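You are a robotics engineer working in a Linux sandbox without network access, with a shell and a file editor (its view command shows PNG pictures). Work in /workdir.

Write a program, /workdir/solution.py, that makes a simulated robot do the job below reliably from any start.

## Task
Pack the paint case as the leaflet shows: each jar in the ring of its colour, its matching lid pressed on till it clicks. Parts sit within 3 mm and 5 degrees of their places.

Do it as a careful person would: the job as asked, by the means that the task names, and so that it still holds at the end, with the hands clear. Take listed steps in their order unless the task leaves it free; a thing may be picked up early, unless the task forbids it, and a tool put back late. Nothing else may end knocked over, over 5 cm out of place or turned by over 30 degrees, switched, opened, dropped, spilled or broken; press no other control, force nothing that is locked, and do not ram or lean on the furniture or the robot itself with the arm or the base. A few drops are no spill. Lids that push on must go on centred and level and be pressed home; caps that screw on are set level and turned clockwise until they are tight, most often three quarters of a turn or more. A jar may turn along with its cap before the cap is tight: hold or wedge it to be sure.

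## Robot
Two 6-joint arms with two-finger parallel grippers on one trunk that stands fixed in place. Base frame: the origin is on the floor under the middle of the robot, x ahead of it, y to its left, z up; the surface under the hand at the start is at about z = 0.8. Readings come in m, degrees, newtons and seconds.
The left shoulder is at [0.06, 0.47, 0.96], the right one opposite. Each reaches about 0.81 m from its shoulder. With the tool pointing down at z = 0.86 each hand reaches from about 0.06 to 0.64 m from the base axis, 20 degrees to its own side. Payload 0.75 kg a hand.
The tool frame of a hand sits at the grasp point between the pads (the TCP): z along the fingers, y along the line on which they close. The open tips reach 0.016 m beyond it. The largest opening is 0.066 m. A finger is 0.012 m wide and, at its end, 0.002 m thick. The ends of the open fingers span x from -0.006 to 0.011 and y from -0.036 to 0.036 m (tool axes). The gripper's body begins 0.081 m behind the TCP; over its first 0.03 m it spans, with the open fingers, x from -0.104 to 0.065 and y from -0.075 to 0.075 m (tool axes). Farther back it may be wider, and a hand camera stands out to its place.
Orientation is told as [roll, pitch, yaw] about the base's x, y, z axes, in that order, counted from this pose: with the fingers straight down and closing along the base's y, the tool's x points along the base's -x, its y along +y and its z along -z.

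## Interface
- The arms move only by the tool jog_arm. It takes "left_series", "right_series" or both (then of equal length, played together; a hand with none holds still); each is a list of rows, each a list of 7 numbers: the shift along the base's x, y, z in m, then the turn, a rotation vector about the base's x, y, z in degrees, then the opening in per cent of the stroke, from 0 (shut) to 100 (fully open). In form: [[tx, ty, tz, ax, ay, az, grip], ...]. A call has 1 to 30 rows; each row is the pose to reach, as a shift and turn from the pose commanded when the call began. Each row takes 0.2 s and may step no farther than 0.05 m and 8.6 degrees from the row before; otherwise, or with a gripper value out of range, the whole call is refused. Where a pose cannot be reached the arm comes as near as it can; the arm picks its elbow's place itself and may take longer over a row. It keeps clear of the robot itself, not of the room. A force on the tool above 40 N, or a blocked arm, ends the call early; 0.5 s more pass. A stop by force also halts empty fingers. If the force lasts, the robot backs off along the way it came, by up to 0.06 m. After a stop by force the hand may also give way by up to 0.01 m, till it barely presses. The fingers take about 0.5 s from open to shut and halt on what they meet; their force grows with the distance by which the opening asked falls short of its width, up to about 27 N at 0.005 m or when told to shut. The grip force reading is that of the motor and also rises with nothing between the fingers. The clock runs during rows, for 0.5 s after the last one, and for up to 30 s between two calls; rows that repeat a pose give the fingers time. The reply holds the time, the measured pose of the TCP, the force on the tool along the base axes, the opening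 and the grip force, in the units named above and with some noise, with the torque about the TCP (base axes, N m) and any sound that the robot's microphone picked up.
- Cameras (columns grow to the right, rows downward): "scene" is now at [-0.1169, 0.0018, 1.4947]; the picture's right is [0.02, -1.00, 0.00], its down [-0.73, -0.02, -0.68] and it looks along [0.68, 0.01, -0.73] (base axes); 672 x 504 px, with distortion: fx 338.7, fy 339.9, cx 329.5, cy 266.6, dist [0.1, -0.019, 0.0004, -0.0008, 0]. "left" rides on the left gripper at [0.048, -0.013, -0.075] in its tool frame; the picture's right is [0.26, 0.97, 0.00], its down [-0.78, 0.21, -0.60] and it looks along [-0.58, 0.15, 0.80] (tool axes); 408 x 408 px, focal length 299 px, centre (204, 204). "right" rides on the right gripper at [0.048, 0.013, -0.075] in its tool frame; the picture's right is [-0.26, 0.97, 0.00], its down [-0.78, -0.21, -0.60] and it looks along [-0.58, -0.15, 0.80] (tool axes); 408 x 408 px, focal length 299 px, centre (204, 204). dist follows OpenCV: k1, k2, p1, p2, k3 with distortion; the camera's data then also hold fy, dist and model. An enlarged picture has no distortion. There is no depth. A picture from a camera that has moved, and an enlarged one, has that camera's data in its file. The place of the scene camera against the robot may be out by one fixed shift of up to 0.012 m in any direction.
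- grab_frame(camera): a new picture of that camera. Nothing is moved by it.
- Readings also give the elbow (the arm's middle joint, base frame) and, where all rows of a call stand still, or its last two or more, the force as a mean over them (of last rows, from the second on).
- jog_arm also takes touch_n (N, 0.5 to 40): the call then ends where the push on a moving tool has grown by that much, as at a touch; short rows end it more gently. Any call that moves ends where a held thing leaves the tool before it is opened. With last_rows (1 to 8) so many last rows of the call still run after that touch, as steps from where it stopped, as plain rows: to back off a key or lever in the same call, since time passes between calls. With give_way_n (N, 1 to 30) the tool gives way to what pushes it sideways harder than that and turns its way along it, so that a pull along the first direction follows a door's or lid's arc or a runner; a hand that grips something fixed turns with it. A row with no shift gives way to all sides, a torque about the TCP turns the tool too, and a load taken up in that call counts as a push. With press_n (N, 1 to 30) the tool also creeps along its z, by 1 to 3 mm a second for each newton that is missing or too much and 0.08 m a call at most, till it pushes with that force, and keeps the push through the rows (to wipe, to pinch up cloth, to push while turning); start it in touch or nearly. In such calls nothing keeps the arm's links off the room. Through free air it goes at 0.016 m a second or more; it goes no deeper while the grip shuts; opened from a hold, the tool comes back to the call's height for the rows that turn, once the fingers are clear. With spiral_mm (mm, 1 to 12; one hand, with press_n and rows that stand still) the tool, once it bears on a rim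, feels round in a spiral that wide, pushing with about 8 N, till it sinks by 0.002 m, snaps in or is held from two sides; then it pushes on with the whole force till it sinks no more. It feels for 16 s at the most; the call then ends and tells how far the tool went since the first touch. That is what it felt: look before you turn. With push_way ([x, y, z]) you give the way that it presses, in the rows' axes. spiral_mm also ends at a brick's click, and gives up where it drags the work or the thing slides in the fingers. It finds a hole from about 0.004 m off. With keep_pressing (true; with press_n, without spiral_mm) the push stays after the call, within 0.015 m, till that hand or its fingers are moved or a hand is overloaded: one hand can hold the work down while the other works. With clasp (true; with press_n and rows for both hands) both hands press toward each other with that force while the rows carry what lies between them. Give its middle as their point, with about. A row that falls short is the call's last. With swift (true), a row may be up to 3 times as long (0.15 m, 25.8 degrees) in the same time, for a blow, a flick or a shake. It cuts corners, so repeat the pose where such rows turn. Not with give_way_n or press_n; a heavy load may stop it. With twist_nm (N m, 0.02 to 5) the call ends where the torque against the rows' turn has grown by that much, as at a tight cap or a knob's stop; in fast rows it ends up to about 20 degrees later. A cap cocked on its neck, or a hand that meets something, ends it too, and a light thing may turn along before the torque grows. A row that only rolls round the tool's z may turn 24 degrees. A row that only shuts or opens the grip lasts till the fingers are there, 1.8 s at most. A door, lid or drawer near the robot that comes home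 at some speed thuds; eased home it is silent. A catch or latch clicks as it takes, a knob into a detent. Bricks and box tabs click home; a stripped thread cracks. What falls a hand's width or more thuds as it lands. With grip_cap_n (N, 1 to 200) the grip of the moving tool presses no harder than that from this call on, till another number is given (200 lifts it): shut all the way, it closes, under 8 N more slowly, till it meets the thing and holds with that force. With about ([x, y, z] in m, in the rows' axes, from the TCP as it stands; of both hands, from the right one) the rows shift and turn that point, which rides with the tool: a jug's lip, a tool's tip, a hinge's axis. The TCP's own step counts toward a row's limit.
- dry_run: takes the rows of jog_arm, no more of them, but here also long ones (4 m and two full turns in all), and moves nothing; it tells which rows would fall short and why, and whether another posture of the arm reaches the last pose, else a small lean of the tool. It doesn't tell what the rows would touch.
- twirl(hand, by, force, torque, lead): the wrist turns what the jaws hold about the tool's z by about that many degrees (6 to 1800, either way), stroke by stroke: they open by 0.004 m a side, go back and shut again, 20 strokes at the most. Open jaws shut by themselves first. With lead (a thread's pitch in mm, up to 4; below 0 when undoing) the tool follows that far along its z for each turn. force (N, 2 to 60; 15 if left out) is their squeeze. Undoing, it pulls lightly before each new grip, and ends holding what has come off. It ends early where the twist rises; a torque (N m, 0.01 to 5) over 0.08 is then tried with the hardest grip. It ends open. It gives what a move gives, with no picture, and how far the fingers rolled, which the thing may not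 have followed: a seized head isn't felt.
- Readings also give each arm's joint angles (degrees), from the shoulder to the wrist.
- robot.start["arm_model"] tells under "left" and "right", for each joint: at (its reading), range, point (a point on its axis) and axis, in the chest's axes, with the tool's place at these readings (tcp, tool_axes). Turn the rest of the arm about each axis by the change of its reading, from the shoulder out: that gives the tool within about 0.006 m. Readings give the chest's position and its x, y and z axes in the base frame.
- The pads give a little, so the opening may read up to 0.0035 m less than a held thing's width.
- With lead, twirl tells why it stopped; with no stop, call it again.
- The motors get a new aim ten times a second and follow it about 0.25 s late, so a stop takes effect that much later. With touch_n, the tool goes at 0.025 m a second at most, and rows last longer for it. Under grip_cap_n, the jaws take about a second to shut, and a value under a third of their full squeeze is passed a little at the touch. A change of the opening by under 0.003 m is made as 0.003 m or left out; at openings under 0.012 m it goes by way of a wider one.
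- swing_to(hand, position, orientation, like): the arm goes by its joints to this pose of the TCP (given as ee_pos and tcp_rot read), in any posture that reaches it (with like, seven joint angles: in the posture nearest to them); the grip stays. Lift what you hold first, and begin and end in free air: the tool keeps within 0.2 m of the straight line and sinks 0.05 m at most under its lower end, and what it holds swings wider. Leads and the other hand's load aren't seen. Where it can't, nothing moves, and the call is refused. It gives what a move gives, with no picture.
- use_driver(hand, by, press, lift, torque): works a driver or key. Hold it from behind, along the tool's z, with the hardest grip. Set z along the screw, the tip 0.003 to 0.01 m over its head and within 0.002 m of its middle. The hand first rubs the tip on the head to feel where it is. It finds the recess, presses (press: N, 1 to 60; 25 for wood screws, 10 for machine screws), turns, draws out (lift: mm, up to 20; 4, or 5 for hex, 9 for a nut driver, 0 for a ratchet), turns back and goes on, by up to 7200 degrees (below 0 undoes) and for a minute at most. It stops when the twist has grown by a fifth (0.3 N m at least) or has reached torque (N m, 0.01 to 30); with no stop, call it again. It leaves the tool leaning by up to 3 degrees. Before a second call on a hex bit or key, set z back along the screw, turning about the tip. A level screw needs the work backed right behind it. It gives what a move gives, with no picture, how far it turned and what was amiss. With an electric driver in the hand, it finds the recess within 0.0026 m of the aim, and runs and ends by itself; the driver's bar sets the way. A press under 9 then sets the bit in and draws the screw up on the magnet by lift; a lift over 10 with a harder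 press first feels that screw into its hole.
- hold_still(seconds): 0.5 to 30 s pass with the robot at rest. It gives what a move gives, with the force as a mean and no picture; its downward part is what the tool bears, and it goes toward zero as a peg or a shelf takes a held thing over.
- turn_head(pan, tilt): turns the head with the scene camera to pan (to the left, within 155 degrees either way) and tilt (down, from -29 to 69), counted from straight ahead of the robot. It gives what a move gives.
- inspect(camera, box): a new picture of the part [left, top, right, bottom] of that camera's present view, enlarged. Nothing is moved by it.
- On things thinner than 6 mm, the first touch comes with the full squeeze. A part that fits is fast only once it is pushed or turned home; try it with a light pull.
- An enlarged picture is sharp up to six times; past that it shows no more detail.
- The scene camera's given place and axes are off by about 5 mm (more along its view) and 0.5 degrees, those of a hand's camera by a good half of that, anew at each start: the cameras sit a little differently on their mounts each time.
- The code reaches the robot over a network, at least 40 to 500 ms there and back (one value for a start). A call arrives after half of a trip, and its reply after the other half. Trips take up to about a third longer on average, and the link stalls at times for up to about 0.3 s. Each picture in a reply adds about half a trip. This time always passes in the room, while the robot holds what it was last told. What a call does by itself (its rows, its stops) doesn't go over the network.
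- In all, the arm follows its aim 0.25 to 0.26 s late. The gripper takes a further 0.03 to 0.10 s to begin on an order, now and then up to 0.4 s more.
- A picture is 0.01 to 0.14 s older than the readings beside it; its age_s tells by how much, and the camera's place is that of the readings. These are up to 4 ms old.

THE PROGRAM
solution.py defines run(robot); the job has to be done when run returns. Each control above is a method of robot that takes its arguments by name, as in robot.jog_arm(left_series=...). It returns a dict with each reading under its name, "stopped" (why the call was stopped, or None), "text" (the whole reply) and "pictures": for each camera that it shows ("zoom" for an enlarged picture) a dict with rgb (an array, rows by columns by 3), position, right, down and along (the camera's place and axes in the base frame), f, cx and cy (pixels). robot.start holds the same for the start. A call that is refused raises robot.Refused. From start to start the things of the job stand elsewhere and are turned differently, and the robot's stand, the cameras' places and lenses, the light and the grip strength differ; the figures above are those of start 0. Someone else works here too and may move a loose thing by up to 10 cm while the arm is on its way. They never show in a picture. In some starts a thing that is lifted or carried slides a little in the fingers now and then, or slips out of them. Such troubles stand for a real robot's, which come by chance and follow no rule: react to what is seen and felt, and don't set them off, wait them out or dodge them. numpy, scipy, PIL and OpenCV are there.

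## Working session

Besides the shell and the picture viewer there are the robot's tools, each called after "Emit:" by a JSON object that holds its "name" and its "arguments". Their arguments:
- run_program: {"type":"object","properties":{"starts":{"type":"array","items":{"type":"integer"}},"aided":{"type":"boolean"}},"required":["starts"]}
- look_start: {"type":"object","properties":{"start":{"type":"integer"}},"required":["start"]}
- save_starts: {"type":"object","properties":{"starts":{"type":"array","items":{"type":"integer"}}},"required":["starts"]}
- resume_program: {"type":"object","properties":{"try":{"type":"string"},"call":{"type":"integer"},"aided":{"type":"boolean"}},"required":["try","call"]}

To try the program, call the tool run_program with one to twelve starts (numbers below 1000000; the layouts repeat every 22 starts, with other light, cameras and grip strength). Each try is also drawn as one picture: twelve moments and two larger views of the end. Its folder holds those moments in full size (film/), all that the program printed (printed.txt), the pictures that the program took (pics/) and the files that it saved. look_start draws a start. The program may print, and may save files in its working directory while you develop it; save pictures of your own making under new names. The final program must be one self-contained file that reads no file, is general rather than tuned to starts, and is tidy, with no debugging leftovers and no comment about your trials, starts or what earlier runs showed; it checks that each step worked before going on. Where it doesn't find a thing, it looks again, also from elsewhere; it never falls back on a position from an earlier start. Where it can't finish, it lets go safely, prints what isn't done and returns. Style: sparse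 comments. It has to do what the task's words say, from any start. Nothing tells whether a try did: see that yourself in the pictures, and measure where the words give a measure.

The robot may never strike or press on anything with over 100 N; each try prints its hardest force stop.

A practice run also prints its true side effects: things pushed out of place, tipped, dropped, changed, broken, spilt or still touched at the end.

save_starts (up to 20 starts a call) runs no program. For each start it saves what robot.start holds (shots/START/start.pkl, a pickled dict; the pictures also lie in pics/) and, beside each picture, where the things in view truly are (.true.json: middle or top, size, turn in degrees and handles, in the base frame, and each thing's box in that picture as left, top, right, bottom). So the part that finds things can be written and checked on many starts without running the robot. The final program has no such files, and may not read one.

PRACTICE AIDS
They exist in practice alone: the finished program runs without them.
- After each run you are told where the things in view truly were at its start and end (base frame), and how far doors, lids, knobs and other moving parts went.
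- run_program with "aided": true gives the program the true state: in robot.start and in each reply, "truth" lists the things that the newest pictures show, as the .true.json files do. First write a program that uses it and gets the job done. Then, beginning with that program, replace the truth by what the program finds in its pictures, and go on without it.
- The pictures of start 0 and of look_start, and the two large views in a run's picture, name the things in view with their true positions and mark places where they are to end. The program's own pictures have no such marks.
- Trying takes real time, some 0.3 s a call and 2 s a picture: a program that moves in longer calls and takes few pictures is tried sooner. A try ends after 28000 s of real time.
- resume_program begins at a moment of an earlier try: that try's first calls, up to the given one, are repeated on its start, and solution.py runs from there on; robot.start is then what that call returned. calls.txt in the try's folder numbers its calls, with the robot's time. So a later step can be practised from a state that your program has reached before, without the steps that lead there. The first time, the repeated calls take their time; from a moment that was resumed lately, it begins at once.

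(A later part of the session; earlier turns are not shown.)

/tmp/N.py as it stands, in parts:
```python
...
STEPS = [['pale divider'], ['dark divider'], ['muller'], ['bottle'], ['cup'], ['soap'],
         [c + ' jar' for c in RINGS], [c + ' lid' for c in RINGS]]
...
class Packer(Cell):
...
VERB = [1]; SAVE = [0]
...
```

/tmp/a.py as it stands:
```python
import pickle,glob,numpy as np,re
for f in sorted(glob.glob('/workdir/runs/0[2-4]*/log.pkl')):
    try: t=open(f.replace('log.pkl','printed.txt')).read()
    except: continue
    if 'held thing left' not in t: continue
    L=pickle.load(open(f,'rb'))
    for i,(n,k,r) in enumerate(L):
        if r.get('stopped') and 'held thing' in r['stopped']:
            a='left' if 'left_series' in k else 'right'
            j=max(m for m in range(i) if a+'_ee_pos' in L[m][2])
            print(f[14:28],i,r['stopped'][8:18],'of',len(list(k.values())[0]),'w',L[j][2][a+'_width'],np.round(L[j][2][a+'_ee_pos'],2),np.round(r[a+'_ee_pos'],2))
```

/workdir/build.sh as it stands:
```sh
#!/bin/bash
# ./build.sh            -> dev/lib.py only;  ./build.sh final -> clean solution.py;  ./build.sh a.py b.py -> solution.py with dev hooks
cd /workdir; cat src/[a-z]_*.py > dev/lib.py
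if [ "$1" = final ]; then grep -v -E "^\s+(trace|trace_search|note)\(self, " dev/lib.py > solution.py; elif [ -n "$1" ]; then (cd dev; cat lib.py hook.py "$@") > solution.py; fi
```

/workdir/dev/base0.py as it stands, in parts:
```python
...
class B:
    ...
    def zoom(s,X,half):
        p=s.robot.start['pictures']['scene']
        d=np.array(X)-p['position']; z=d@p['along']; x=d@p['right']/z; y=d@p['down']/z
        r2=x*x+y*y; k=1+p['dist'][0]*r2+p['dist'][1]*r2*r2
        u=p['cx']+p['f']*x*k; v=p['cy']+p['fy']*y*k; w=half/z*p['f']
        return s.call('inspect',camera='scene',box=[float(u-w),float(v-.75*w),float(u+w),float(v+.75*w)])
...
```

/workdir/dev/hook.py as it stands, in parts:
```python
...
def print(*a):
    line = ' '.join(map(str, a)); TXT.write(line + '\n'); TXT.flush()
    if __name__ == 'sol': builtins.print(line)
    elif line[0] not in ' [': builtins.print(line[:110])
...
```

View /workdir/runs/051_start2045/film.png

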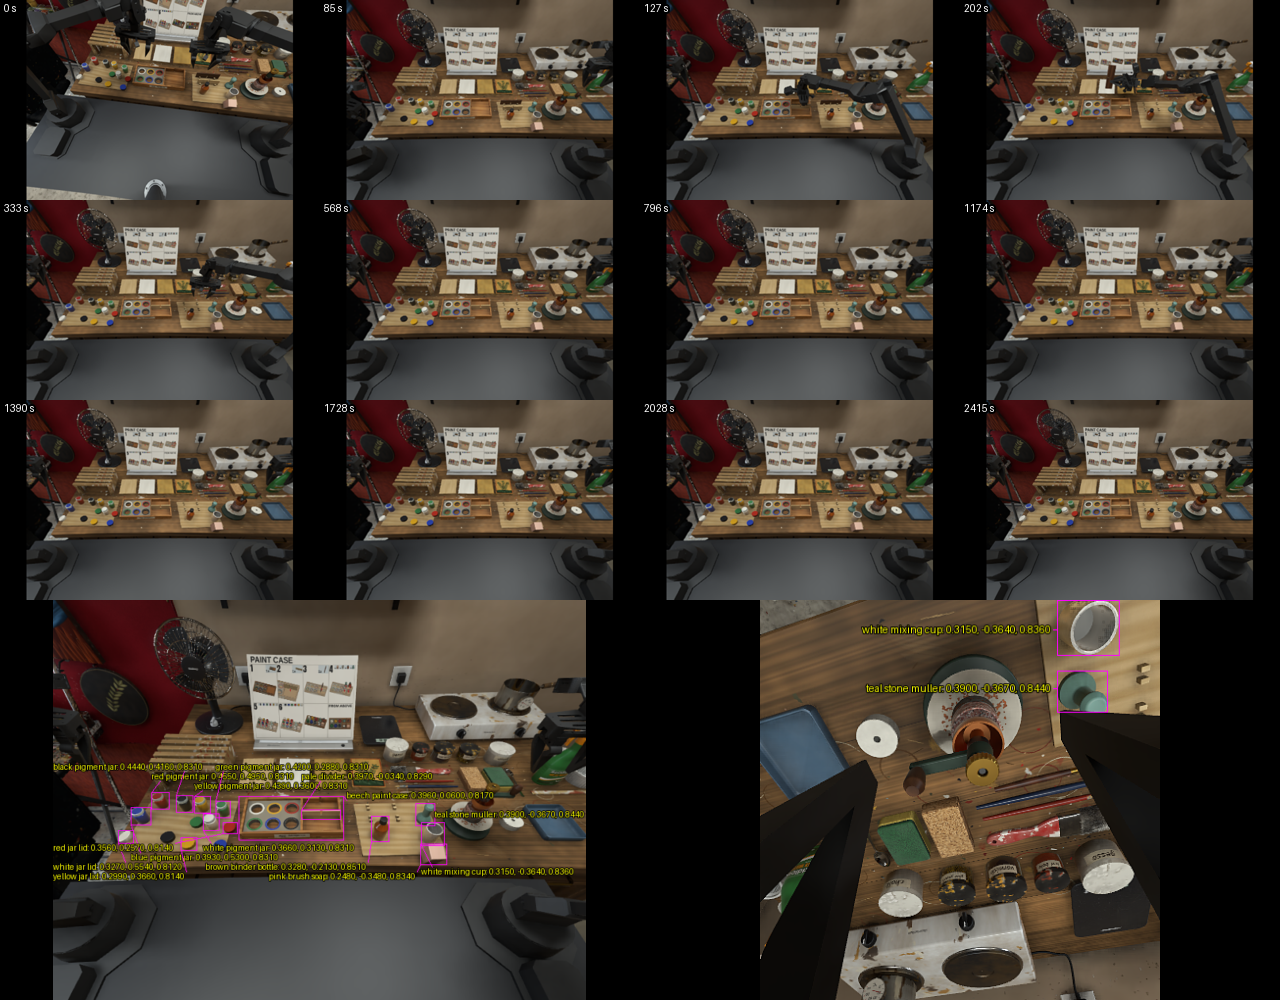

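```bash
cd /workdir && awk '{printf "%s:%s:%s ", $1,$2,substr($4,1,4)} END{print ""}' runs/051_start2045/calls.txt | cut -c1-4200; cat src/f_arm.py
```

```text
1:3.9:jog_ 2:7.8:jog_ 3:9.0:turn 4:9.1:grab 5:9.2:insp 6:9.3:insp 7:9.5:insp 8:9.6:insp 9:9.8:insp 10:9.9:insp 11:10.0:insp 12:10.1:insp 13:44.6:jog_ 14:44.7:grab 15:48.1:jog_ 16:48.2:grab 17:52.0:jog_ 18:58.4:jog_ 19:58.5:grab 20:61.7:jog_ 21:61.8:grab 22:67.3:jog_ 23:70.4:jog_ 24:70.5:grab 25:76.4:jog_ 26:80.7:jog_ 27:80.7:grab 28:84.8:jog_ 29:84.9:grab 30:88.6:jog_ 31:93.3:jog_ 32:93.4:grab 33:95.6:jog_ 34:95.7:grab 35:97.2:jog_ 36:98.4:jog_ 37:99.6:jog_ 38:101.2:jog_ 39:103.8:jog_ 40:103.9:grab 41:108.2:jog_ 42:108.3:grab 43:108.9:insp 44:111.6:jog_ 45:111.7:grab 46:112.8:insp 47:115.0:jog_ 48:116.0:jog_ 49:117.2:jog_ 50:119.2:jog_ 51:119.2:grab 52:120.2:insp 53:122.4:jog_ 54:123.6:jog_ 55:123.7:grab 56:124.7:insp 57:126.7:jog_ 58:127.9:jog_ 59:128.9:jog_ 60:129.9:jog_ 61:131.1:jog_ 62:133.5:jog_ 63:133.6:grab 64:136.6:jog_ 65:136.7:grab 66:138.4:jog_ 67:138.5:grab 68:139.8:jog_ 69:141.0:jog_ 70:142.4:jog_ 71:143.6:jog_ 72:146.2:jog_ 73:146.3:grab 74:152.0:jog_ 75:152.1:grab 76:152.6:insp 77:155.6:jog_ 78:155.7:grab 79:157.0:insp 80:160.2:jog_ 81:161.4:jog_ 82:162.8:jog_ 83:164.0:jog_ 84:166.0:jog_ 85:166.1:grab 86:167.7:insp 87:171.4:jog_ 88:178.4:jog_ 89:182.0:jog_ 90:182.1:grab 91:182.2:insp 92:189.8:jog_ 93:189.9:grab 94:191.7:jog_ 95:194.5:jog_ 96:199.6:jog_ 97:202.0:jog_ 98:202.1:grab 99:202.3:insp 100:207.0:jog_ 101:207.1:grab 102:208.3:jog_ 103:209.1:jog_ 104:212.6:jog_ 105:216.7:jog_ 106:221.8:jog_ 107:221.8:grab 108:224.1:jog_ 109:224.2:grab 110:226.0:jog_ 111:226.0:grab 112:227.9:jog_ 113:229.1:jog_ 114:230.3:jog_ 115:232.9:jog_ 116:238.1:jog_ 117:238.2:grab 118:245.1:jog_ 119:247.5:jog_ 120:253.9:jog_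 121:254.0:insp 122:254.1:insp 123:254.2:insp 124:254.4:insp 125:254.5:insp 126:254.7:insp 127:254.8:insp 128:254.9:insp 129:289.6:jog_ 130:289.6:grab 131:302.8:jog_ 132:302.8:grab 133:315.8:jog_ 134:318.6:jog_ 135:318.7:grab 136:329.3:jog_ 137:332.7:jog_ 138:332.8:grab 139:341.6:jog_ 140:341.7:grab 141:353.1:jog_ 142:356.4:jog_ 143:356.4:grab 144:368.7:jog_ 145:372.2:jog_ 146:372.2:grab 147:385.0:jog_ 148:390.7:jog_ 149:390.8:grab 150:406.4:jog_ 151:409.2:jog_ 152:409.3:grab 153:421.7:jog_ 154:425.8:jog_ 155:425.9:grab 156:439.5:jog_ 157:439.6:grab 158:450.1:jog_ 159:450.1:grab 160:462.5:jog_ 161:462.6:insp 162:462.7:insp 163:462.9:insp 164:463.0:insp 165:463.1:insp 166:463.3:insp 167:463.4:insp 168:463.6:insp 169:499.0:jog_ 170:499.1:grab 171:510.9:jog_ 172:511.0:grab 173:524.8:jog_ 174:527.4:jog_ 175:527.5:grab 176:538.5:jog_ 177:541.4:jog_ 178:541.5:grab 179:552.6:jog_ 180:552.7:grab 181:568.0:jog_ 182:570.6:jog_ 183:570.7:grab 184:580.5:jog_ 185:585.1:jog_ 186:585.2:grab 187:598.9:jog_ 188:604.0:jog_ 189:604.0:grab 190:617.6:jog_ 191:617.7:grab 192:632.4:jog_ 193:635.2:jog_ 194:635.3:grab 195:646.6:jog_ 196:650.2:jog_ 197:650.3:grab 198:664.2:jog_ 199:664.3:grab 200:677.0:jog_ 201:677.1:insp 202:677.3:insp 203:677.4:insp 204:677.5:insp 205:677.7:insp 206:677.8:insp 207:677.9:insp 208:678.1:insp 209:708.2:insp 210:713.5:jog_ 211:713.6:grab 212:726.6:jog_ 213:726.7:grab 214:740.2:jog_ 215:743.0:jog_ 216:743.1:grab 217:754.5:jog_ 218:758.0:jog_ 219:758.0:grab 220:767.1:jog_ 221:767.2:grab 222:779.9:jog_ 223:783.3:jog_ 224:783.4:grab 225:796.2:jog_ 226:800.0:jog_ 227:800.1:grab 228:812.5:jog_ 229:816.3:jog_ 230:816.4:grab 231:830.9:jog_ 232:830.9:grab 233:843.6:jog_ 234:847.1:jog_ 235:847.2:grab 236:861.3:jog_ 237:863.7:jog_ 238:863.8:grab 239:875.4:jog_ 240:875.5:grab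 241:887.5:jog_ 242:887.6:insp 243:887.7:insp 244:887.8:insp 245:888.0:insp 246:888.1:insp 247:888.3:insp 248:888.4:insp 249:888.5:insp 250:924.6:jog_ 251:924.7:grab 252:937.0:jog_ 253:937.1:grab 254:952.2:jog_ 255:954.6:jog_ 256:954.7:grab 257:964.8:jog_ 258:967.7:jog_ 259:967.8:grab 260:979.2:jog_ 261:979.3:grab 262:996.5:jog_ 263:1001.5:jog_ 264:1001.6:grab 265:1015.2:jog_ 266:1015.3:grab 267:1029.7:jog_ 268:1033.5:jog_ 269:1033.6:grab 270:1047.2:jog_ 271:1051.2:jog_ 272:1051.3:grab 273:1065.1:jog_ 274:1068.1:jog_ 275:1068.2:grab 276:1078.9:jog_ 277:1082.0:jog_ 278:1082.0:grab 279:1097.1:jog_ 280:1097.1:grab 281:1110.0:jog_ 282:1110.1:insp 283:1110.2:insp 284:1110.3:insp 285:1110.5:insp 286:1110.6:insp 287:1110.7:insp 288:1110.8:insp 289:1111.


# ---------------------------------------------------------------- arms

DOWN = np.diag([-1.0, 1.0, -1.0])
RANGES = np.array([(-175, 175), (-104, 70), (2, 178), (-175, 175), (-105, 126), (-175, 175)]) * DEG
UPPER, FORE, WRIST = np.hypot(.06, .3), .3, .1997
CROOK = np.arctan2(.06, .3)
STRETCH = .597
OPEN = .066
STIFFNESS = np.array([43, 265, 227, 22, 37, 10])
FLEX = spread(.4 * MM, .2 * DEG)


def pointing(yaw, lean=0.0):
    return rz(yaw) @ ry(-lean) @ DOWN


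def chain(side, q):
    """The frames of the six joints and the tool's."""
    steps = ((rz(side * q[0]), (.06, -.47 * side, .96)), (ry(q[1]), (0, 0, 0)), (ry(q[2]), (.06, 0, .3)),
             (rz(side * q[3]), (0, 0, FORE)), (ry(q[4]), (0, 0, 0)), (rz(side * q[5]), (0, 0, 0)),
             (None, (0, 0, WRIST)))
    return list(itertools.accumulate((pose(*step) for step in steps), np.matmul))


def solve(side, T):
    """Joint angles for tool poses, elbow up and wrist bent down, and the span from shoulder to wrist."""
    R = T[..., :3, :3]
    x, y, h = np.moveaxis(T[..., :3, 3] - WRIST * R[..., 2] - (.06, -.47 * side, .96), -1, 0)
    waist, span = np.arctan2(y, x), np.sqrt(x ** 2 + y ** 2 + h ** 2)
    reach = np.minimum(span, STRETCH + .006)
    bend = np.arccos(np.clip((reach ** 2 - UPPER ** 2 - FORE ** 2) / (2 * UPPER * FORE), -1, 1))
    upper = np.arccos(np.clip(h / reach, -1, 1)) - np.arctan2(FORE * np.sin(bend), UPPER + FORE * np.cos(bend))
    cw, sw, cp, sp = np.cos(waist), np.sin(waist), np.cos(upper + bend), np.sin(upper + bend)
    back = np.stack([cw * cp, sw * cp, -sp, -sw, cw, 0 * cw, cw * sp, sw * sp, cp], -1).reshape(R.shape)
    M = back @ R
    return np.stack([side * waist, upper - CROOK, bend + CROOK, side * np.arctan2(M[..., 1, 2], M[..., 0, 2]),
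                     np.arccos(np.clip(M[..., 2, 2], -1, 1)), side * np.arctan2(M[..., 2, 1], -M[..., 2, 0])], -1), span


class Arm:
    """One arm. Joint angles are as read; poses are where the tool is believed truly to be."""

    def __init__(self, robot, name, belief):
        self.robot, self.name, self.belief = robot, name, belief
        self.side = -1 if name == 'left' else 1
        self.base = Part(belief, np.eye(4), spread(1 * MM, .1 * DEG))
        self.errors = Part(belief, np.eye(4), spread(1.5 * DEG, 1.5 * DEG))
        self.flex = Part(belief, np.eye(4), FLEX)
        self.q, self.width, self.grip = None, OPEN, OPEN
        self.load, self.hold, self.tries, self.clicked = None, None, 0, False
        self.read(robot.start)
        mount = inv(chain(self.side, self.q)[-1]) @ camera_pose(robot.start['pictures'][name])
        self.mount = Part(belief, mount, spread(np.array([2, 2, 4]) * MM, .3 * DEG))
        self.band = np.array([.07, .75, .35, .15, .14, .05]) * DEG
        self.slack, self.aim = np.zeros(6), self.q

    def read(self, reply):
        roll, pitch, yaw = np.array(reply[self.name + '_tcp_rot']) * DEG
        self.width = reply[self.name + '_width']
        self.clicked |= any(sound in reply.get('text', '') for sound in ('snap', 'click'))
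        self.note(pose(rz(yaw) @ ry(pitch) @ rx(roll) @ DOWN, reply[self.name + '_ee_pos']))

    def note(self, reading):
        q = solve(self.side, reading)[0]
        if self.q is not None:
            moved = np.linalg.norm(q - self.q) / DEG
            keep = np.exp(-moved / 40)
            self.flex.value = twist(untwist(self.flex.value) * keep)
            self.flex.fade(keep, FLEX * (1 - keep ** 2))
            self.errors.loosen(.008 * DEG * moved ** .5, .008 * DEG * moved ** .5)
        self.q = q

    def links(self, q):
        return [self.base.value @ F for F in chain(self.side, q + untwist(self.errors.value))]

    def at(self, q):
        return self.links(q)[-1] @ self.flex.value

    @property
    def pose(self):
        return self.at(self.q)

    def frame(self):
        *joints, T = self.links(self.q)
        J = self.base.after(self.belief.origin())[1]
        axes = np.array([F[:3, 1] if i in (1, 2, 4) else F[:3, 2] * self.side for i, F in enumerate(joints)])
        J[:, self.errors.span] = np.c_[np.cross([F[:3, 3] for F in joints], axes), axes].T
        return self.flex.after((T, J))

    def solve(self, T):
        q, span = solve(self.side, inv(self.base.value) @ T @ inv(self.flex.value))
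        return q - untwist(self.errors.value), span

    def line(self, A, B, step):
        n = int(np.ceil(max(gap(A, B)[0] / step, gap(A, B)[1] / (200 * step), 1)))
        return list(self.solve(np.array([between(A, B, (k + 1) / n) for k in range(n)]))[0])

    def jog(self, aims):
        """Commands joint angles, a row each; returns the reply of the last call made."""
        reply = None
        for first in range(0, len(aims), 30):
            start, rows = chain(self.side, self.aim)[-1], []
            for q in aims[first:first + 30]:
                T = chain(self.side, q)[-1]
                rows.append(np.r_[T[:3, 3] - start[:3, 3], rotvec(T[:3, :3] @ start[:3, :3].T) / DEG,
                                  np.clip(100 * self.grip / OPEN, 0, 100)].tolist())
            reply = self.robot.jog_arm(**{self.name + '_series': rows})
            self.aim = q
            self.read(reply)
            if reply['stopped']:
                self.anchor(0 * self.slack)
                break
        return reply

    def anchor(self, slack):
        self.slack, self.aim = slack, self.q + slack

    def follow(self, path, free=True):
        """Leads the joints along a path, each ahead by its friction. In free air, a miss is put down to the aim."""
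        aims, last, before = [], self.aim - self.slack, self.aim
        gain = .6 + .4 * ramp(np.linalg.norm(path[-1] - last), 0, 20 * DEG)
        for q in path:
            self.slack = np.clip(self.slack + 8 * (q - last), -self.band, self.band)
            shift, turn = gap(*(chain(self.side, a)[-1] for a in (before, q + self.slack)))
            n = int(np.ceil(max(shift / .042, turn / (7.5 * DEG), 1)))
            aims += [before + (q + self.slack - before) * (k + 1) / n for k in range(n)]
            last, before = q, aims[-1]
        reply = self.jog(aims)
        if reply['stopped']:
            raise Trouble(f'the {self.name} arm was stopped: {reply["stopped"]}')
        if free:
            self.aim = self.aim + gain * (self.q + self.slack - self.aim)

    def straight(self, T, step=10 * MM, free=True):
        self.follow(self.line(self.at(self.aim - self.slack), T, step), free)

    def run_up(self, T, way, length):
        """A path to a pose along a way, which draws back first so that each joint arrives from a known side."""
        start = shifted(T, -way * length)
        first, q = self.solve(start)[0], self.solve(T)[0]
        sign = np.where(q - first + [0, .1 * DEG, 0, 0, 0, 0] < 0, -1, 1)
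        back = first - sign * np.array([.3, .25, .3, .6, .6, .6]) * DEG
        return [back, back, first] + self.line(start, T, max(2.5 * MM, length / 6))

    def give(self, force):
        """How far the joints' aims must lead for the tool to press straight down with this force."""
        J = self.frame()[1][:, self.errors.span]
        torque = -force * (J[:3] + np.cross(J[3:].T, carry(self.pose, PINCH)).T)[2]
        return torque / STIFFNESS + np.clip(4 * torque / STIFFNESS, -self.band, self.band)

    def squeeze(self, width):
        self.grip = np.clip(width, 0, OPEN)
        self.jog([self.aim] * 2)

    def grips(self, width):
        """Shuts the fingers on a thing of this width and tells if they have met one."""
        self.squeeze(width - 10 * MM)
        return abs(self.width + 1.2 * MM - width) <= 3 * MM

    def screens(self, own):
        """The shapes by which the arm hides things, from its own camera or from another."""
        links, T = self.links(self.q), self.pose
        bones = [pose(aligning(UP, unit(links[i + 1][:3, 3] - links[i][:3, 3])), links[i][:3, 3]) for i in (1, 2)]
        return [(finger_shape(self.width), T, -.8 * MM)] + (
            [] if own else [(HAND_SHAPE, T, -3 * MM)] + [(LINK_SHAPE, B, 0) for B in bones])
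```

```bash
cd /workdir && sed -n 200,380p src/i_cell.py
```

```text
    def search(self, pic, thing):
        """Looks for a thing all over a picture. What a hand's camera finds is checked in the view from above."""
        case, stray = self.case.pose, self.straying(thing)
        near, far = (-.14, .15) if thing.last is None else (-.21, .22)
        u, v = np.mgrid[-.63:.64:.07, near:far if thing.grips else .3:.07].reshape(2, -1)
        taken = self.taken(pic, thing) | (False if pic.arm else self.barren(thing))
        search = Search(pic, self.eye(pic)[0], thing.shape, taken, stray, self.ground)
        poses = search.candidates(carry(case, np.c_[u, v, 0 * u])[:, :2], *postures(thing, heading(case[:, 0])))
        found, poses = [], poses + thing.hints
        dropped = thing.reversible and thing.home is not None
        poses += [overturned(thing.shape, B) for B in poses if dropped or tilt(B) > 55 * DEG]
        for B in poses:
            merit, _, B = self.judge(pic, thing, B)
            if pic.arm and merit > .2:
                second, weight, _ = self.judge(self.map, thing, B)
                merit = (merit + second) / (1 + weight)
            found.append((merit - .03 * tilt(B) ** .5 - .3 * self.clashes(thing, B) - stray(B), B))
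        found.sort(key=lambda f: -f[0])
        trace_search(self, thing, found, pic)
        if not pic.arm:
            thing.hints = [B for merit, B in found[:4] if merit > .2]
        for merit, B in found[:1]:
            if merit > (.42 if thing.grips else .25):
                thing.put(B, rest_doubt(B, 3 * MM), self.case if self.in_case(B[:2, 3]) else None)
                if not self.observe(pic, thing)[0]:
                    thing.holder, thing.known = None, False
                elif pic.arm:
                    self.observe(self.map, thing)
                thing.checked = bool(pic.arm)
        return thing.known

    def judge(self, pic, thing, B):
        """The merit of a pose for a thing in a picture, the most that its view allows, and that pose refined."""
        eye, shape = self.eye(pic)[0], thing.shape
        T = inv(eye) @ B
        sight = self.sight(pic, thing, T)
        if len(sight.outline(T)[0]) < 22:
            return 0, 0, B
        held = thing.holder in self.arms
        d, _, share = sight.locate(T, self.slip(thing) if held else rest_doubt(B, (3 if pic.arm else 2) * MM), np.inf)
        T = T @ twist(d)
        shown = len(sight.outline(T, 9999)[0]) / max(len(Sight(pic, shape, UP).outline(T, 9999)[0]), 1)
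        most = pic.holds(pic.project(carry(T, shape.cloud))).mean() ** .5 * shown ** .35
        merit = most * share * sight.painted(T, held) ** .5 * (1 - .5 * shape.round * sight.spilt(T))
        if thing.name == 'cup' and tilt(eye @ T) > 40 * DEG and not held:
            merit *= 1 - .4 * sight.reversed(T)
        return merit * (1 - .4 * self.contrary(sight, thing, T)), most, eye @ T

    def contrary(self, sight, thing, T):
        """How much a lid that has left a hand seems to lie the other way up."""
        loose = thing.kind == 'lid' and thing.home is not None and thing.holder not in self.arms and not thing.fast
        return sight.inside_out(T) if loose else 0.0

    def in_case(self, xy):
        return (abs(carry(inv(self.case.pose), np.r_[xy, TABLE])[:2]) < self.case.shape.hi[:2]).all()

    def ground(self, xy):
        if not self.in_case(xy):
            return TABLE + BOARD / 2
        return TABLE + (INSERT if carry(inv(self.case.pose), np.r_[xy, TABLE])[0] < 28 * MM else FLOOR) * MM

    def straying(self, thing):
        """How unlikely a place is for a thing: it is expected where it was, or else near its like."""
        like = [t.pose[:2, 3] for t in self.known(thing) if t.kind == thing.kind and not t.holder]
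        near = [thing.last] if thing.last is not None else like if thing.grips else []
        reach = .06 if thing.kind == 'divider' else .15
        barren, back = self.barren(thing).astype(np.float32), inv(self.head.value)

        def stray(B):
            xy = B[:2, 3]
            away = min((ramp(np.linalg.norm(xy - other), reach, 3 * reach) for other in near), default=0)
            away += ramp(np.linalg.norm(xy - self.case.pose[:2, 3]), .58, .72)
            refuted = sum(np.linalg.norm(xy - other) < max(15 * MM, thing.shape.hi[0] / 2) for other in thing.refuted)
            away += ramp(sample(barren, self.map.project(carry(back @ B, thing.shape.cloud[::8])) / 2).mean(), .3, .8)
            if thing.kind == 'divider':  # seen edge-on, it is like any strip
                away += ramp(abs(unit(carry(inv(B), self.head.value[:3, 3]))[1]), .35, .1) * (tilt(B) > 15 * DEG)
            return .2 * away + .08 * min(refuted, 2) + self.in_case(xy) * (.3 if thing.home is None else .08)
        return stray

    def clashes(self, thing, B):
        X = carry(B, thing.shape.middle)
        return any((abs(carry(inv(t.pose), X) - t.shape.middle) < (t.shape.hi - t.shape.lo) / 2 - 3 * MM).all()
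                   for t in self.known(thing) if t is not self.case)

    def survey(self):
        """Takes the whole table in one sharp picture, the map."""
        for arm in self.arms:
            self.park(arm)
        width = self.overview['rgb'].shape[1]
        far, near = self.pixel([(.78, 0, TABLE + .05), (.2, 0, TABLE)])[:, 1]
        us, vs = np.linspace(18, width - 18, 5), np.linspace(far, near, 3)
        self.draw_map([self.zoom(np.array([[us[i] - 4, vs[k] - 4], [us[i + 1] + 4, vs[k + 1] + 4]]))
                       for i in range(4) for k in range(2)])

    def draw_map(self, shots):
        self.map = None  # two maps at once would take too much memory
        self.map = self.picture(shots)

    def find_case(self):
        self.case.loosen([1 * MM, 1 * MM, 0], [0, 0, .3 * DEG])
        if not (self.case.known and self.observe(self.map, self.case)[0]):
            rough = find_rings(self.map, self.eye(self.map)[0])
            self.case.put(rough, spread([8 * MM, 8 * MM, .3 * MM], [.001, .001, .03]))
            self.case.known = bool(self.observe(self.map, self.case)[0])
        return self.case.known

    def take_stock(self, anew=True):
        """Checks the known things in the map and looks for the others."""
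        if anew:
            self.survey()
        if not self.find_case():
            raise Trouble('the case is not to be seen')
        for thing in self.known(self.case):
            if not thing.holder and self.observe(self.map, thing)[0] is False:
                thing.forget()
        for thing in 2 * list(self.things.values()):
            if not thing.known:
                self.search(self.map, thing)

    def calibrate(self, pic):
        """Finds where a hand's camera sits from the open fingers in its picture."""
        arm = pic.arm
        T, H, S = self.belief.relate(self.eye(pic), arm.frame())
        sight = Sight(pic, finger_shape(arm.width), self.eye(pic)[0][2, :3])
        d, info, share = sight.locate(T, S, np.inf)
        if share > .4:
            self.belief.learn(H, S, d, info, spread(.3 * MM, .1 * DEG))

    def travel(self, arm, T):
        """Takes the hand over everything to a pose."""
        A, terrain = arm.pose, self.terrain()
        P = hand_points(max(arm.width, arm.grip))
        if arm.load:
            P = np.vstack([P, carry(arm.load.value, arm.load.shape.cloud[::3])])
        for rise in np.arange(0, .2, .015):
            z = min(A[2, 3], T[2, 3]) + rise
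            A2, T2 = raised(A, max(z - A[2, 3], 0)), raised(T, max(z - T[2, 3], 0))
            qa, qb = arm.solve(A2)[0], arm.solve(T2)[0]
            n = int(np.ceil(max(gap(A2, T2)[0] / .028, abs(qb - qa).max() / (6 * DEG)))) + 2
            s = np.arange(1, n + 1) / n
            across = [qa + (qb - qa) * k for k in s - .1 * np.sin(2 * np.pi * s)]
            X = np.array([carry(arm.at(q), P) for q in [qa] + across])
            if terrain.shortfall(X) < -14 * MM:
                break
        up = arm.line(A, A2, .02) if A2[2, 3] > A[2, 3] else []
        down = arm.line(T2, T, .015) if T2[2, 3] > T[2, 3] else []
        arm.follow(up + across + down)

    def hover(self, arm, T):
        """Takes the empty hand to a pose, or as far above it as is safe."""
        short = self.terrain().shortfall(carry(T, hand_points(arm.grip)))
        self.travel(arm, raised(T, max(short + 10 * MM, 0)))

    def view(self, arm, point, yaw):
        """A picture of a point by a hand's camera, if possible with the hand turned to yaw."""
        yaws = np.arange(-180, 180, 15) * DEG
        sight = carry(arm.mount.value, UP * .27)
        turns = [pointing(a, lean * DEG) for lean in (0, 12, 24) for a in yaws]
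        T = np.array([pose(R, point - R @ sight) for R in turns])
        if not arm.load:
            arm.grip = OPEN
        self.hover(arm, T[np.argmin(strain(arm, T) + np.tile(wrap(yaws - yaw) ** 2, 3))])
        return self.hand_picture(arm)

    def roughness(self, xy, radius):
        """How little a spot looked like bare, level wood in the last picture of the table, from 0 to 1."""
        offsets = np.mgrid[-1:1:21j, -1:1:21j].reshape(2, -1).T
        P = xy + offsets[np.hypot(*offsets.T) <= 1] * radius
        uv = self.map.project(carry(inv(self.head.value), np.c_[P, np.full(len(P), TABLE + BOARD / 2)]))
        hsv = self.map.colour(uv)
        dark, bright = np.percentile(hsv[:, 2], [3, 97])
        return max(ramp(dark / (bright + 1e-6), .82, .62), ramp(likeness(hsv, PAINT['wood']).mean(), .9, .7))

    def park(self, arm):
        home = pose(pointing(0), (.3, -.5 * arm.side, 1.12))
        if gap(arm.pose, home)[0] > .05:
            self.travel(arm, home)
```

```bash
cd /workdir && mkdir -p keep && cp /tmp/final_051.py keep/ && cp -r /tmp/src_051 keep/ && cat > solution.py <<'EOF'
def run(robot):
    for side in ('left', 'right'):
        r = robot.grab_frame(camera=side)
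        print(side, r[side + '_ee_pos'], r[side + '_tcp_rot'], r[side + '_width'], r[side + '_joint angles'])
        print([(t['centre'], t['yaw'], t['tilt'], t['foot_top_z']) for t in r['truth'] if t['name'] == 'dark divider'])
    r = robot.inspect(camera='scene', box=[200, 150, 460, 345])
    print([(t['centre'], t['yaw'], t['tilt'], t['foot_top_z']) for t in r['truth'] if t['name'] == 'dark divider'])
    robot.grab_frame(camera='scene')
    raise SystemError('probe only')
EOF
```

```text
(no output)
```

Emit:
{"name": "resume_program", "arguments": {"try": "051_start2045", "call": 84, "aided": true}}

```text
start 2045: the program crashed; ended at 166 s after 1 calls; force stops 0; side effects: pc top is still touched; picture: runs/052_start2045/film.png
truly, at the start (base frame, m): beech paint case middle [0.396, 0.06, 0.817], turned -89.0 degrees; white pigment jar middle [0.366, 0.313, 0.831], turned -95.0 degrees; yellow pigment jar middle [0.439, 0.36, 0.831], turned -25.0 degrees; red pigment jar middle [0.455, 0.495, 0.831], turned -44.0 degrees; green pigment jar middle [0.42, 0.288, 0.831], turned -86.0 degrees; blue pigment jar middle [0.393, 0.53, 0.831], turned 77.0 degrees; black pigment jar middle [0.444, 0.416, 0.831], turned -176.0 degrees; pale divider middle [0.392, -0.241, 0.828], turned -88.0 degrees; dark divider middle [0.442, -0.24, 0.828], turned -88.0 degrees; teal stone muller middle [0.391, -0.367, 0.844], turned 86.0 degrees; brown binder bottle middle [0.328, -0.213, 0.851], turned -31.0 degrees; white mixing cup middle [0.315, -0.364, 0.836], turned -88.0 degrees; pink brush soap middle [0.248, -0.348, 0.834], turned -87.0 degrees; white jar lid middle [0.327, 0.554, 0.812], turned 100.0 degrees; yellow jar lid middle [0.299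, 0.366, 0.814], turned -102.0 degrees; red jar lid middle [0.356, 0.257, 0.814], turned -89.0 degrees
truly, at the end (base frame, m): beech paint case middle [0.396, 0.06, 0.817], turned -89.0 degrees; white pigment jar middle [0.366, 0.313, 0.831], turned -95.0 degrees; yellow pigment jar middle [0.439, 0.36, 0.831], turned -25.0 degrees; red pigment jar middle [0.455, 0.495, 0.831], turned -44.0 degrees; green pigment jar middle [0.42, 0.288, 0.831], turned -86.0 degrees; blue pigment jar middle [0.393, 0.53, 0.831], turned 77.0 degrees; black pigment jar middle [0.444, 0.416, 0.831], turned -176.0 degrees; pale divider middle [0.398, -0.033, 0.829], turned -89.0 degrees; dark divider middle [0.381, -0.028, 0.867], turned -174.0 degrees; teal stone muller middle [0.39, -0.367, 0.844], turned 86.0 degrees; brown binder bottle middle [0.328, -0.213, 0.851], turned -31.0 degrees; white mixing cup middle [0.315, -0.364, 0.836], turned -88.0 degrees; pink brush soap middle [0.248, -0.348, 0.834], turned -87.0 degrees; white jar lid middle [0.327, 0.554, 0.812], turned 100.0 degrees; yellow jar lid middle [0.299, 0.366, 0.814], turned -102.0 degrees; red jar lid middle [0.356, 0.257, 0.814], turned -89.0 degrees
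Traceback (most recent call last):
  File "solution.py", line 4, in run
    print(side, r[side + '_ee_pos'], r[side + '_tcp_rot'], r[side + '_width'], r[side + '_joint angles'])
                ~^^^^^^^^^^^^^^^^^^
KeyError: 'left_ee_pos'
```

```bash
cd /workdir && cat > dev/probe.py <<'EOF'
def run(robot):
    r = robot.hold_still(seconds=.5)
    for side in ('left', 'right'):
        print(side, r[side + '_ee_pos'], r[side + '_tcp_rot'], r[side + '_width'], r[side + '_wrist_force'])
        robot.grab_frame(camera=side)
    r = robot.inspect(camera='scene', box=[230, 170, 430, 320])
    r = robot.grab_frame(camera='scene')
    print([(t['centre'], t['yaw'], t['tilt'], t['foot_top_z']) for t in r['truth'] if t['name'] == 'dark divider'])
EOF
cp dev/probe.py solution.py; ls runs/052_start2045 runs/052_start2045/pics | head -30
```

```text
runs/052_start2045:
calls.txt
film
film.png
pics
printed.txt
solution.py

runs/052_start2045/pics:
103_left.json
103_left.png
```

Emit:
{"name": "resume_program", "arguments": {"try": "051_start2045", "call": 84, "aided": true}}

```text
start 2045: the program ran to its end; ended at 168 s after 5 calls; force stops 0; side effects: pc top is still touched; picture: runs/053_start2045/film.png
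truly, at the start (base frame, m): beech paint case middle [0.396, 0.06, 0.817], turned -89.0 degrees; white pigment jar middle [0.366, 0.313, 0.831], turned -95.0 degrees; yellow pigment jar middle [0.439, 0.36, 0.831], turned -25.0 degrees; red pigment jar middle [0.455, 0.495, 0.831], turned -44.0 degrees; green pigment jar middle [0.42, 0.288, 0.831], turned -86.0 degrees; blue pigment jar middle [0.393, 0.53, 0.831], turned 77.0 degrees; black pigment jar middle [0.444, 0.416, 0.831], turned -176.0 degrees; pale divider middle [0.392, -0.241, 0.828], turned -88.0 degrees; dark divider middle [0.442, -0.24, 0.828], turned -88.0 degrees; teal stone muller middle [0.391, -0.367, 0.844], turned 86.0 degrees; brown binder bottle middle [0.328, -0.213, 0.851], turned -31.0 degrees; white mixing cup middle [0.315, -0.364, 0.836], turned -88.0 degrees; pink brush soap middle [0.248, -0.348, 0.834], turned -87.0 degrees; white jar lid middle [0.327, 0.554, 0.812], turned 100.0 degrees; yellow jar lid middle [0.299, 0.366, 0.814], turned -102.0 degrees; red jar lid middle [0.356, 0.257, 0.814], turned -89.0 degrees
truly, at the end (base frame, m): beech paint case middle [0.396, 0.06, 0.817], turned -89.0 degrees; white pigment jar middle [0.366, 0.313, 0.831], turned -95.0 degrees; yellow pigment jar middle [0.439, 0.36, 0.831], turned -25.0 degrees; red pigment jar middle [0.455, 0.495, 0.831], turned -44.0 degrees; green pigment jar middle [0.42, 0.288, 0.831], turned -86.0 degrees; blue pigment jar middle [0.393, 0.53, 0.831], turned 77.0 degrees; black pigment jar middle [0.444, 0.416, 0.831], turned -176.0 degrees; pale divider middle [0.398, -0.033, 0.829], turned -89.0 degrees; dark divider middle [0.381, -0.028, 0.867], turned -174.0 degrees; teal stone muller middle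 [0.39, -0.367, 0.844], turned 86.0 degrees; brown binder bottle middle [0.328, -0.213, 0.851], turned -31.0 degrees; white mixing cup middle [0.315, -0.364, 0.836], turned -88.0 degrees; pink brush soap middle [0.248, -0.348, 0.834], turned -87.0 degrees; white jar lid middle [0.327, 0.554, 0.812], turned 100.0 degrees; yellow jar lid middle [0.299, 0.366, 0.814], turned -102.0 degrees; red jar lid middle [0.356, 0.257, 0.814], turned -89.0 degrees
left [0.2974, 0.4821, 1.1144] [-2.8, 0.6, -1.7] 0.066 [0.1, 0.2, -0.2]
right [0.3591, -0.028, 0.8762] [7.1, -13.2, 7.2] 0.005 [-2.0, -1.9, 15.1]
[([0.381, -0.028, 0.867], -174.0, 13, [0.834, 0.9])]
```

```bash
cd /workdir && ls runs/053_start2045/pics && python3 -c "
import cv2,glob,numpy as np
d='runs/053_start2045/pics/'
a=cv2.resize(cv2.imread(sorted(glob.glob(d+'*right.png'))[-1]),(816,816),interpolation=cv2.INTER_CUBIC)
b=cv2.resize(cv2.imread(sorted(glob.glob(d+'*zoom.png'))[-1]),(1088,816),interpolation=cv2.INTER_CUBIC)
cv2.imwrite('/tmp/m.jpg',(255*(np.hstack([a,b])/255)**.7).astype('u1'))"
```

```text
105_left.json
105_left.png
106_right.json
106_right.png
107_zoom.json
107_zoom.png
108_scene.json
108_scene.png
```

View /tmp/m.jpg

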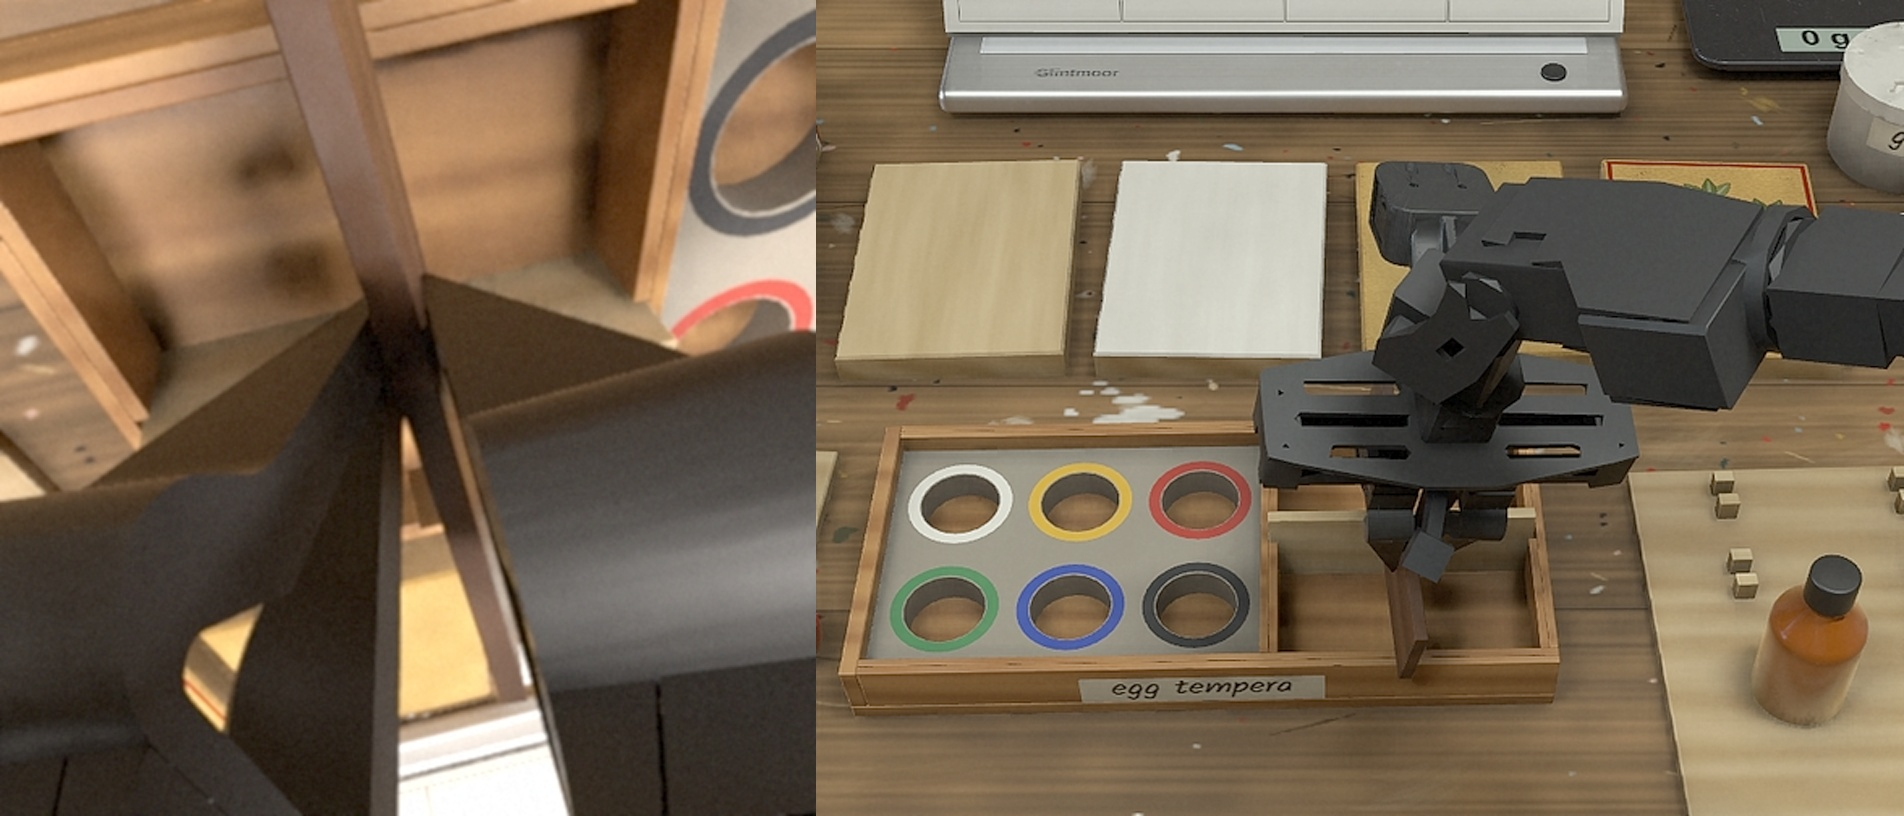

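```bash
cd /workdir && cat > dev/div.py <<'EOF'
VERB[0]=2; SAVE[0]=0
del STEPS[2:]
class Enough(BaseException): pass
_adv = Packer.advance
def advance(self, thing):
    if self.robot.n > 135: raise Enough
    _adv(self, thing)
Packer.advance = advance
_work = Packer.work
def work(self):
    try: _work(self)
    except Enough: print('ENOUGH')
Packer.work = work
EOF
./build.sh div.py && cp solution.py /tmp/N.py
```

```text
(no output)
```

Emit:
{"name": "run_program", "arguments": {"starts": [2045], "aided": true}}

```text
start 2045: the program ran to its end; ended at 187 s after 98 calls; force stops 0; side effects: none; picture: runs/054_start2045/film.png
truly, at the start (base frame, m): beech paint case middle [0.396, 0.06, 0.817], turned -89.0 degrees; white pigment jar middle [0.366, 0.313, 0.831], turned -95.0 degrees; yellow pigment jar middle [0.439, 0.36, 0.831], turned -25.0 degrees; red pigment jar middle [0.455, 0.495, 0.831], turned -44.0 degrees; green pigment jar middle [0.42, 0.288, 0.831], turned -86.0 degrees; blue pigment jar middle [0.393, 0.53, 0.831], turned 77.0 degrees; black pigment jar middle [0.444, 0.416, 0.831], turned -176.0 degrees; pale divider middle [0.392, -0.241, 0.828], turned -88.0 degrees; dark divider middle [0.442, -0.24, 0.828], turned -88.0 degrees; teal stone muller middle [0.391, -0.367, 0.844], turned 86.0 degrees; brown binder bottle middle [0.328, -0.213, 0.851], turned -31.0 degrees; white mixing cup middle [0.315, -0.364, 0.836], turned -88.0 degrees; pink brush soap middle [0.248, -0.348, 0.834], turned -87.0 degrees; white jar lid middle [0.327, 0.554, 0.812], turned 100.0 degrees; yellow jar lid middle [0.299, 0.366, 0.814], turned -102.0 degrees; red jar lid middle [0.356, 0.257, 0.814], turned -89.0 degrees
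truly, at the end (base frame, m): beech paint case middle [0.396, 0.06, 0.817], turned -89.0 degrees; white pigment jar middle [0.366, 0.313, 0.831], turned -95.0 degrees; yellow pigment jar middle [0.439, 0.36, 0.831], turned -25.0 degrees; red pigment jar middle [0.455, 0.495, 0.831], turned -44.0 degrees; green pigment jar middle [0.42, 0.288, 0.831], turned -86.0 degrees; blue pigment jar middle [0.393, 0.53, 0.831], turned 77.0 degrees; black pigment jar middle [0.444, 0.416, 0.831], turned -176.0 degrees; pale divider middle [0.398, -0.033, 0.829], turned -89.0 degrees; dark divider middle [0.399, -0.033, 0.829], turned -179.0 degrees; teal stone muller middle [0.39, -0.367, 0.844], turned 86.0 degrees; brown binder bottle middle [0.327, -0.213, 0.851], turned -31.0 degrees; white mixing cup middle [0.315, -0.364, 0.836], turned -88.0 degrees; pink brush soap middle [0.248, -0.348, 0.834], turned -87.0 degrees; white jar lid middle [0.327, 0.554, 0.812], turned 100.0 degrees; yellow jar lid middle [0.299, 0.366, 0.814], turned -102.0 degrees; red jar lid middle [0.356, 0.257, 0.814], turned -89.0 degrees
The case is packed.
END calls 98 t=263 clock=186 270420
```

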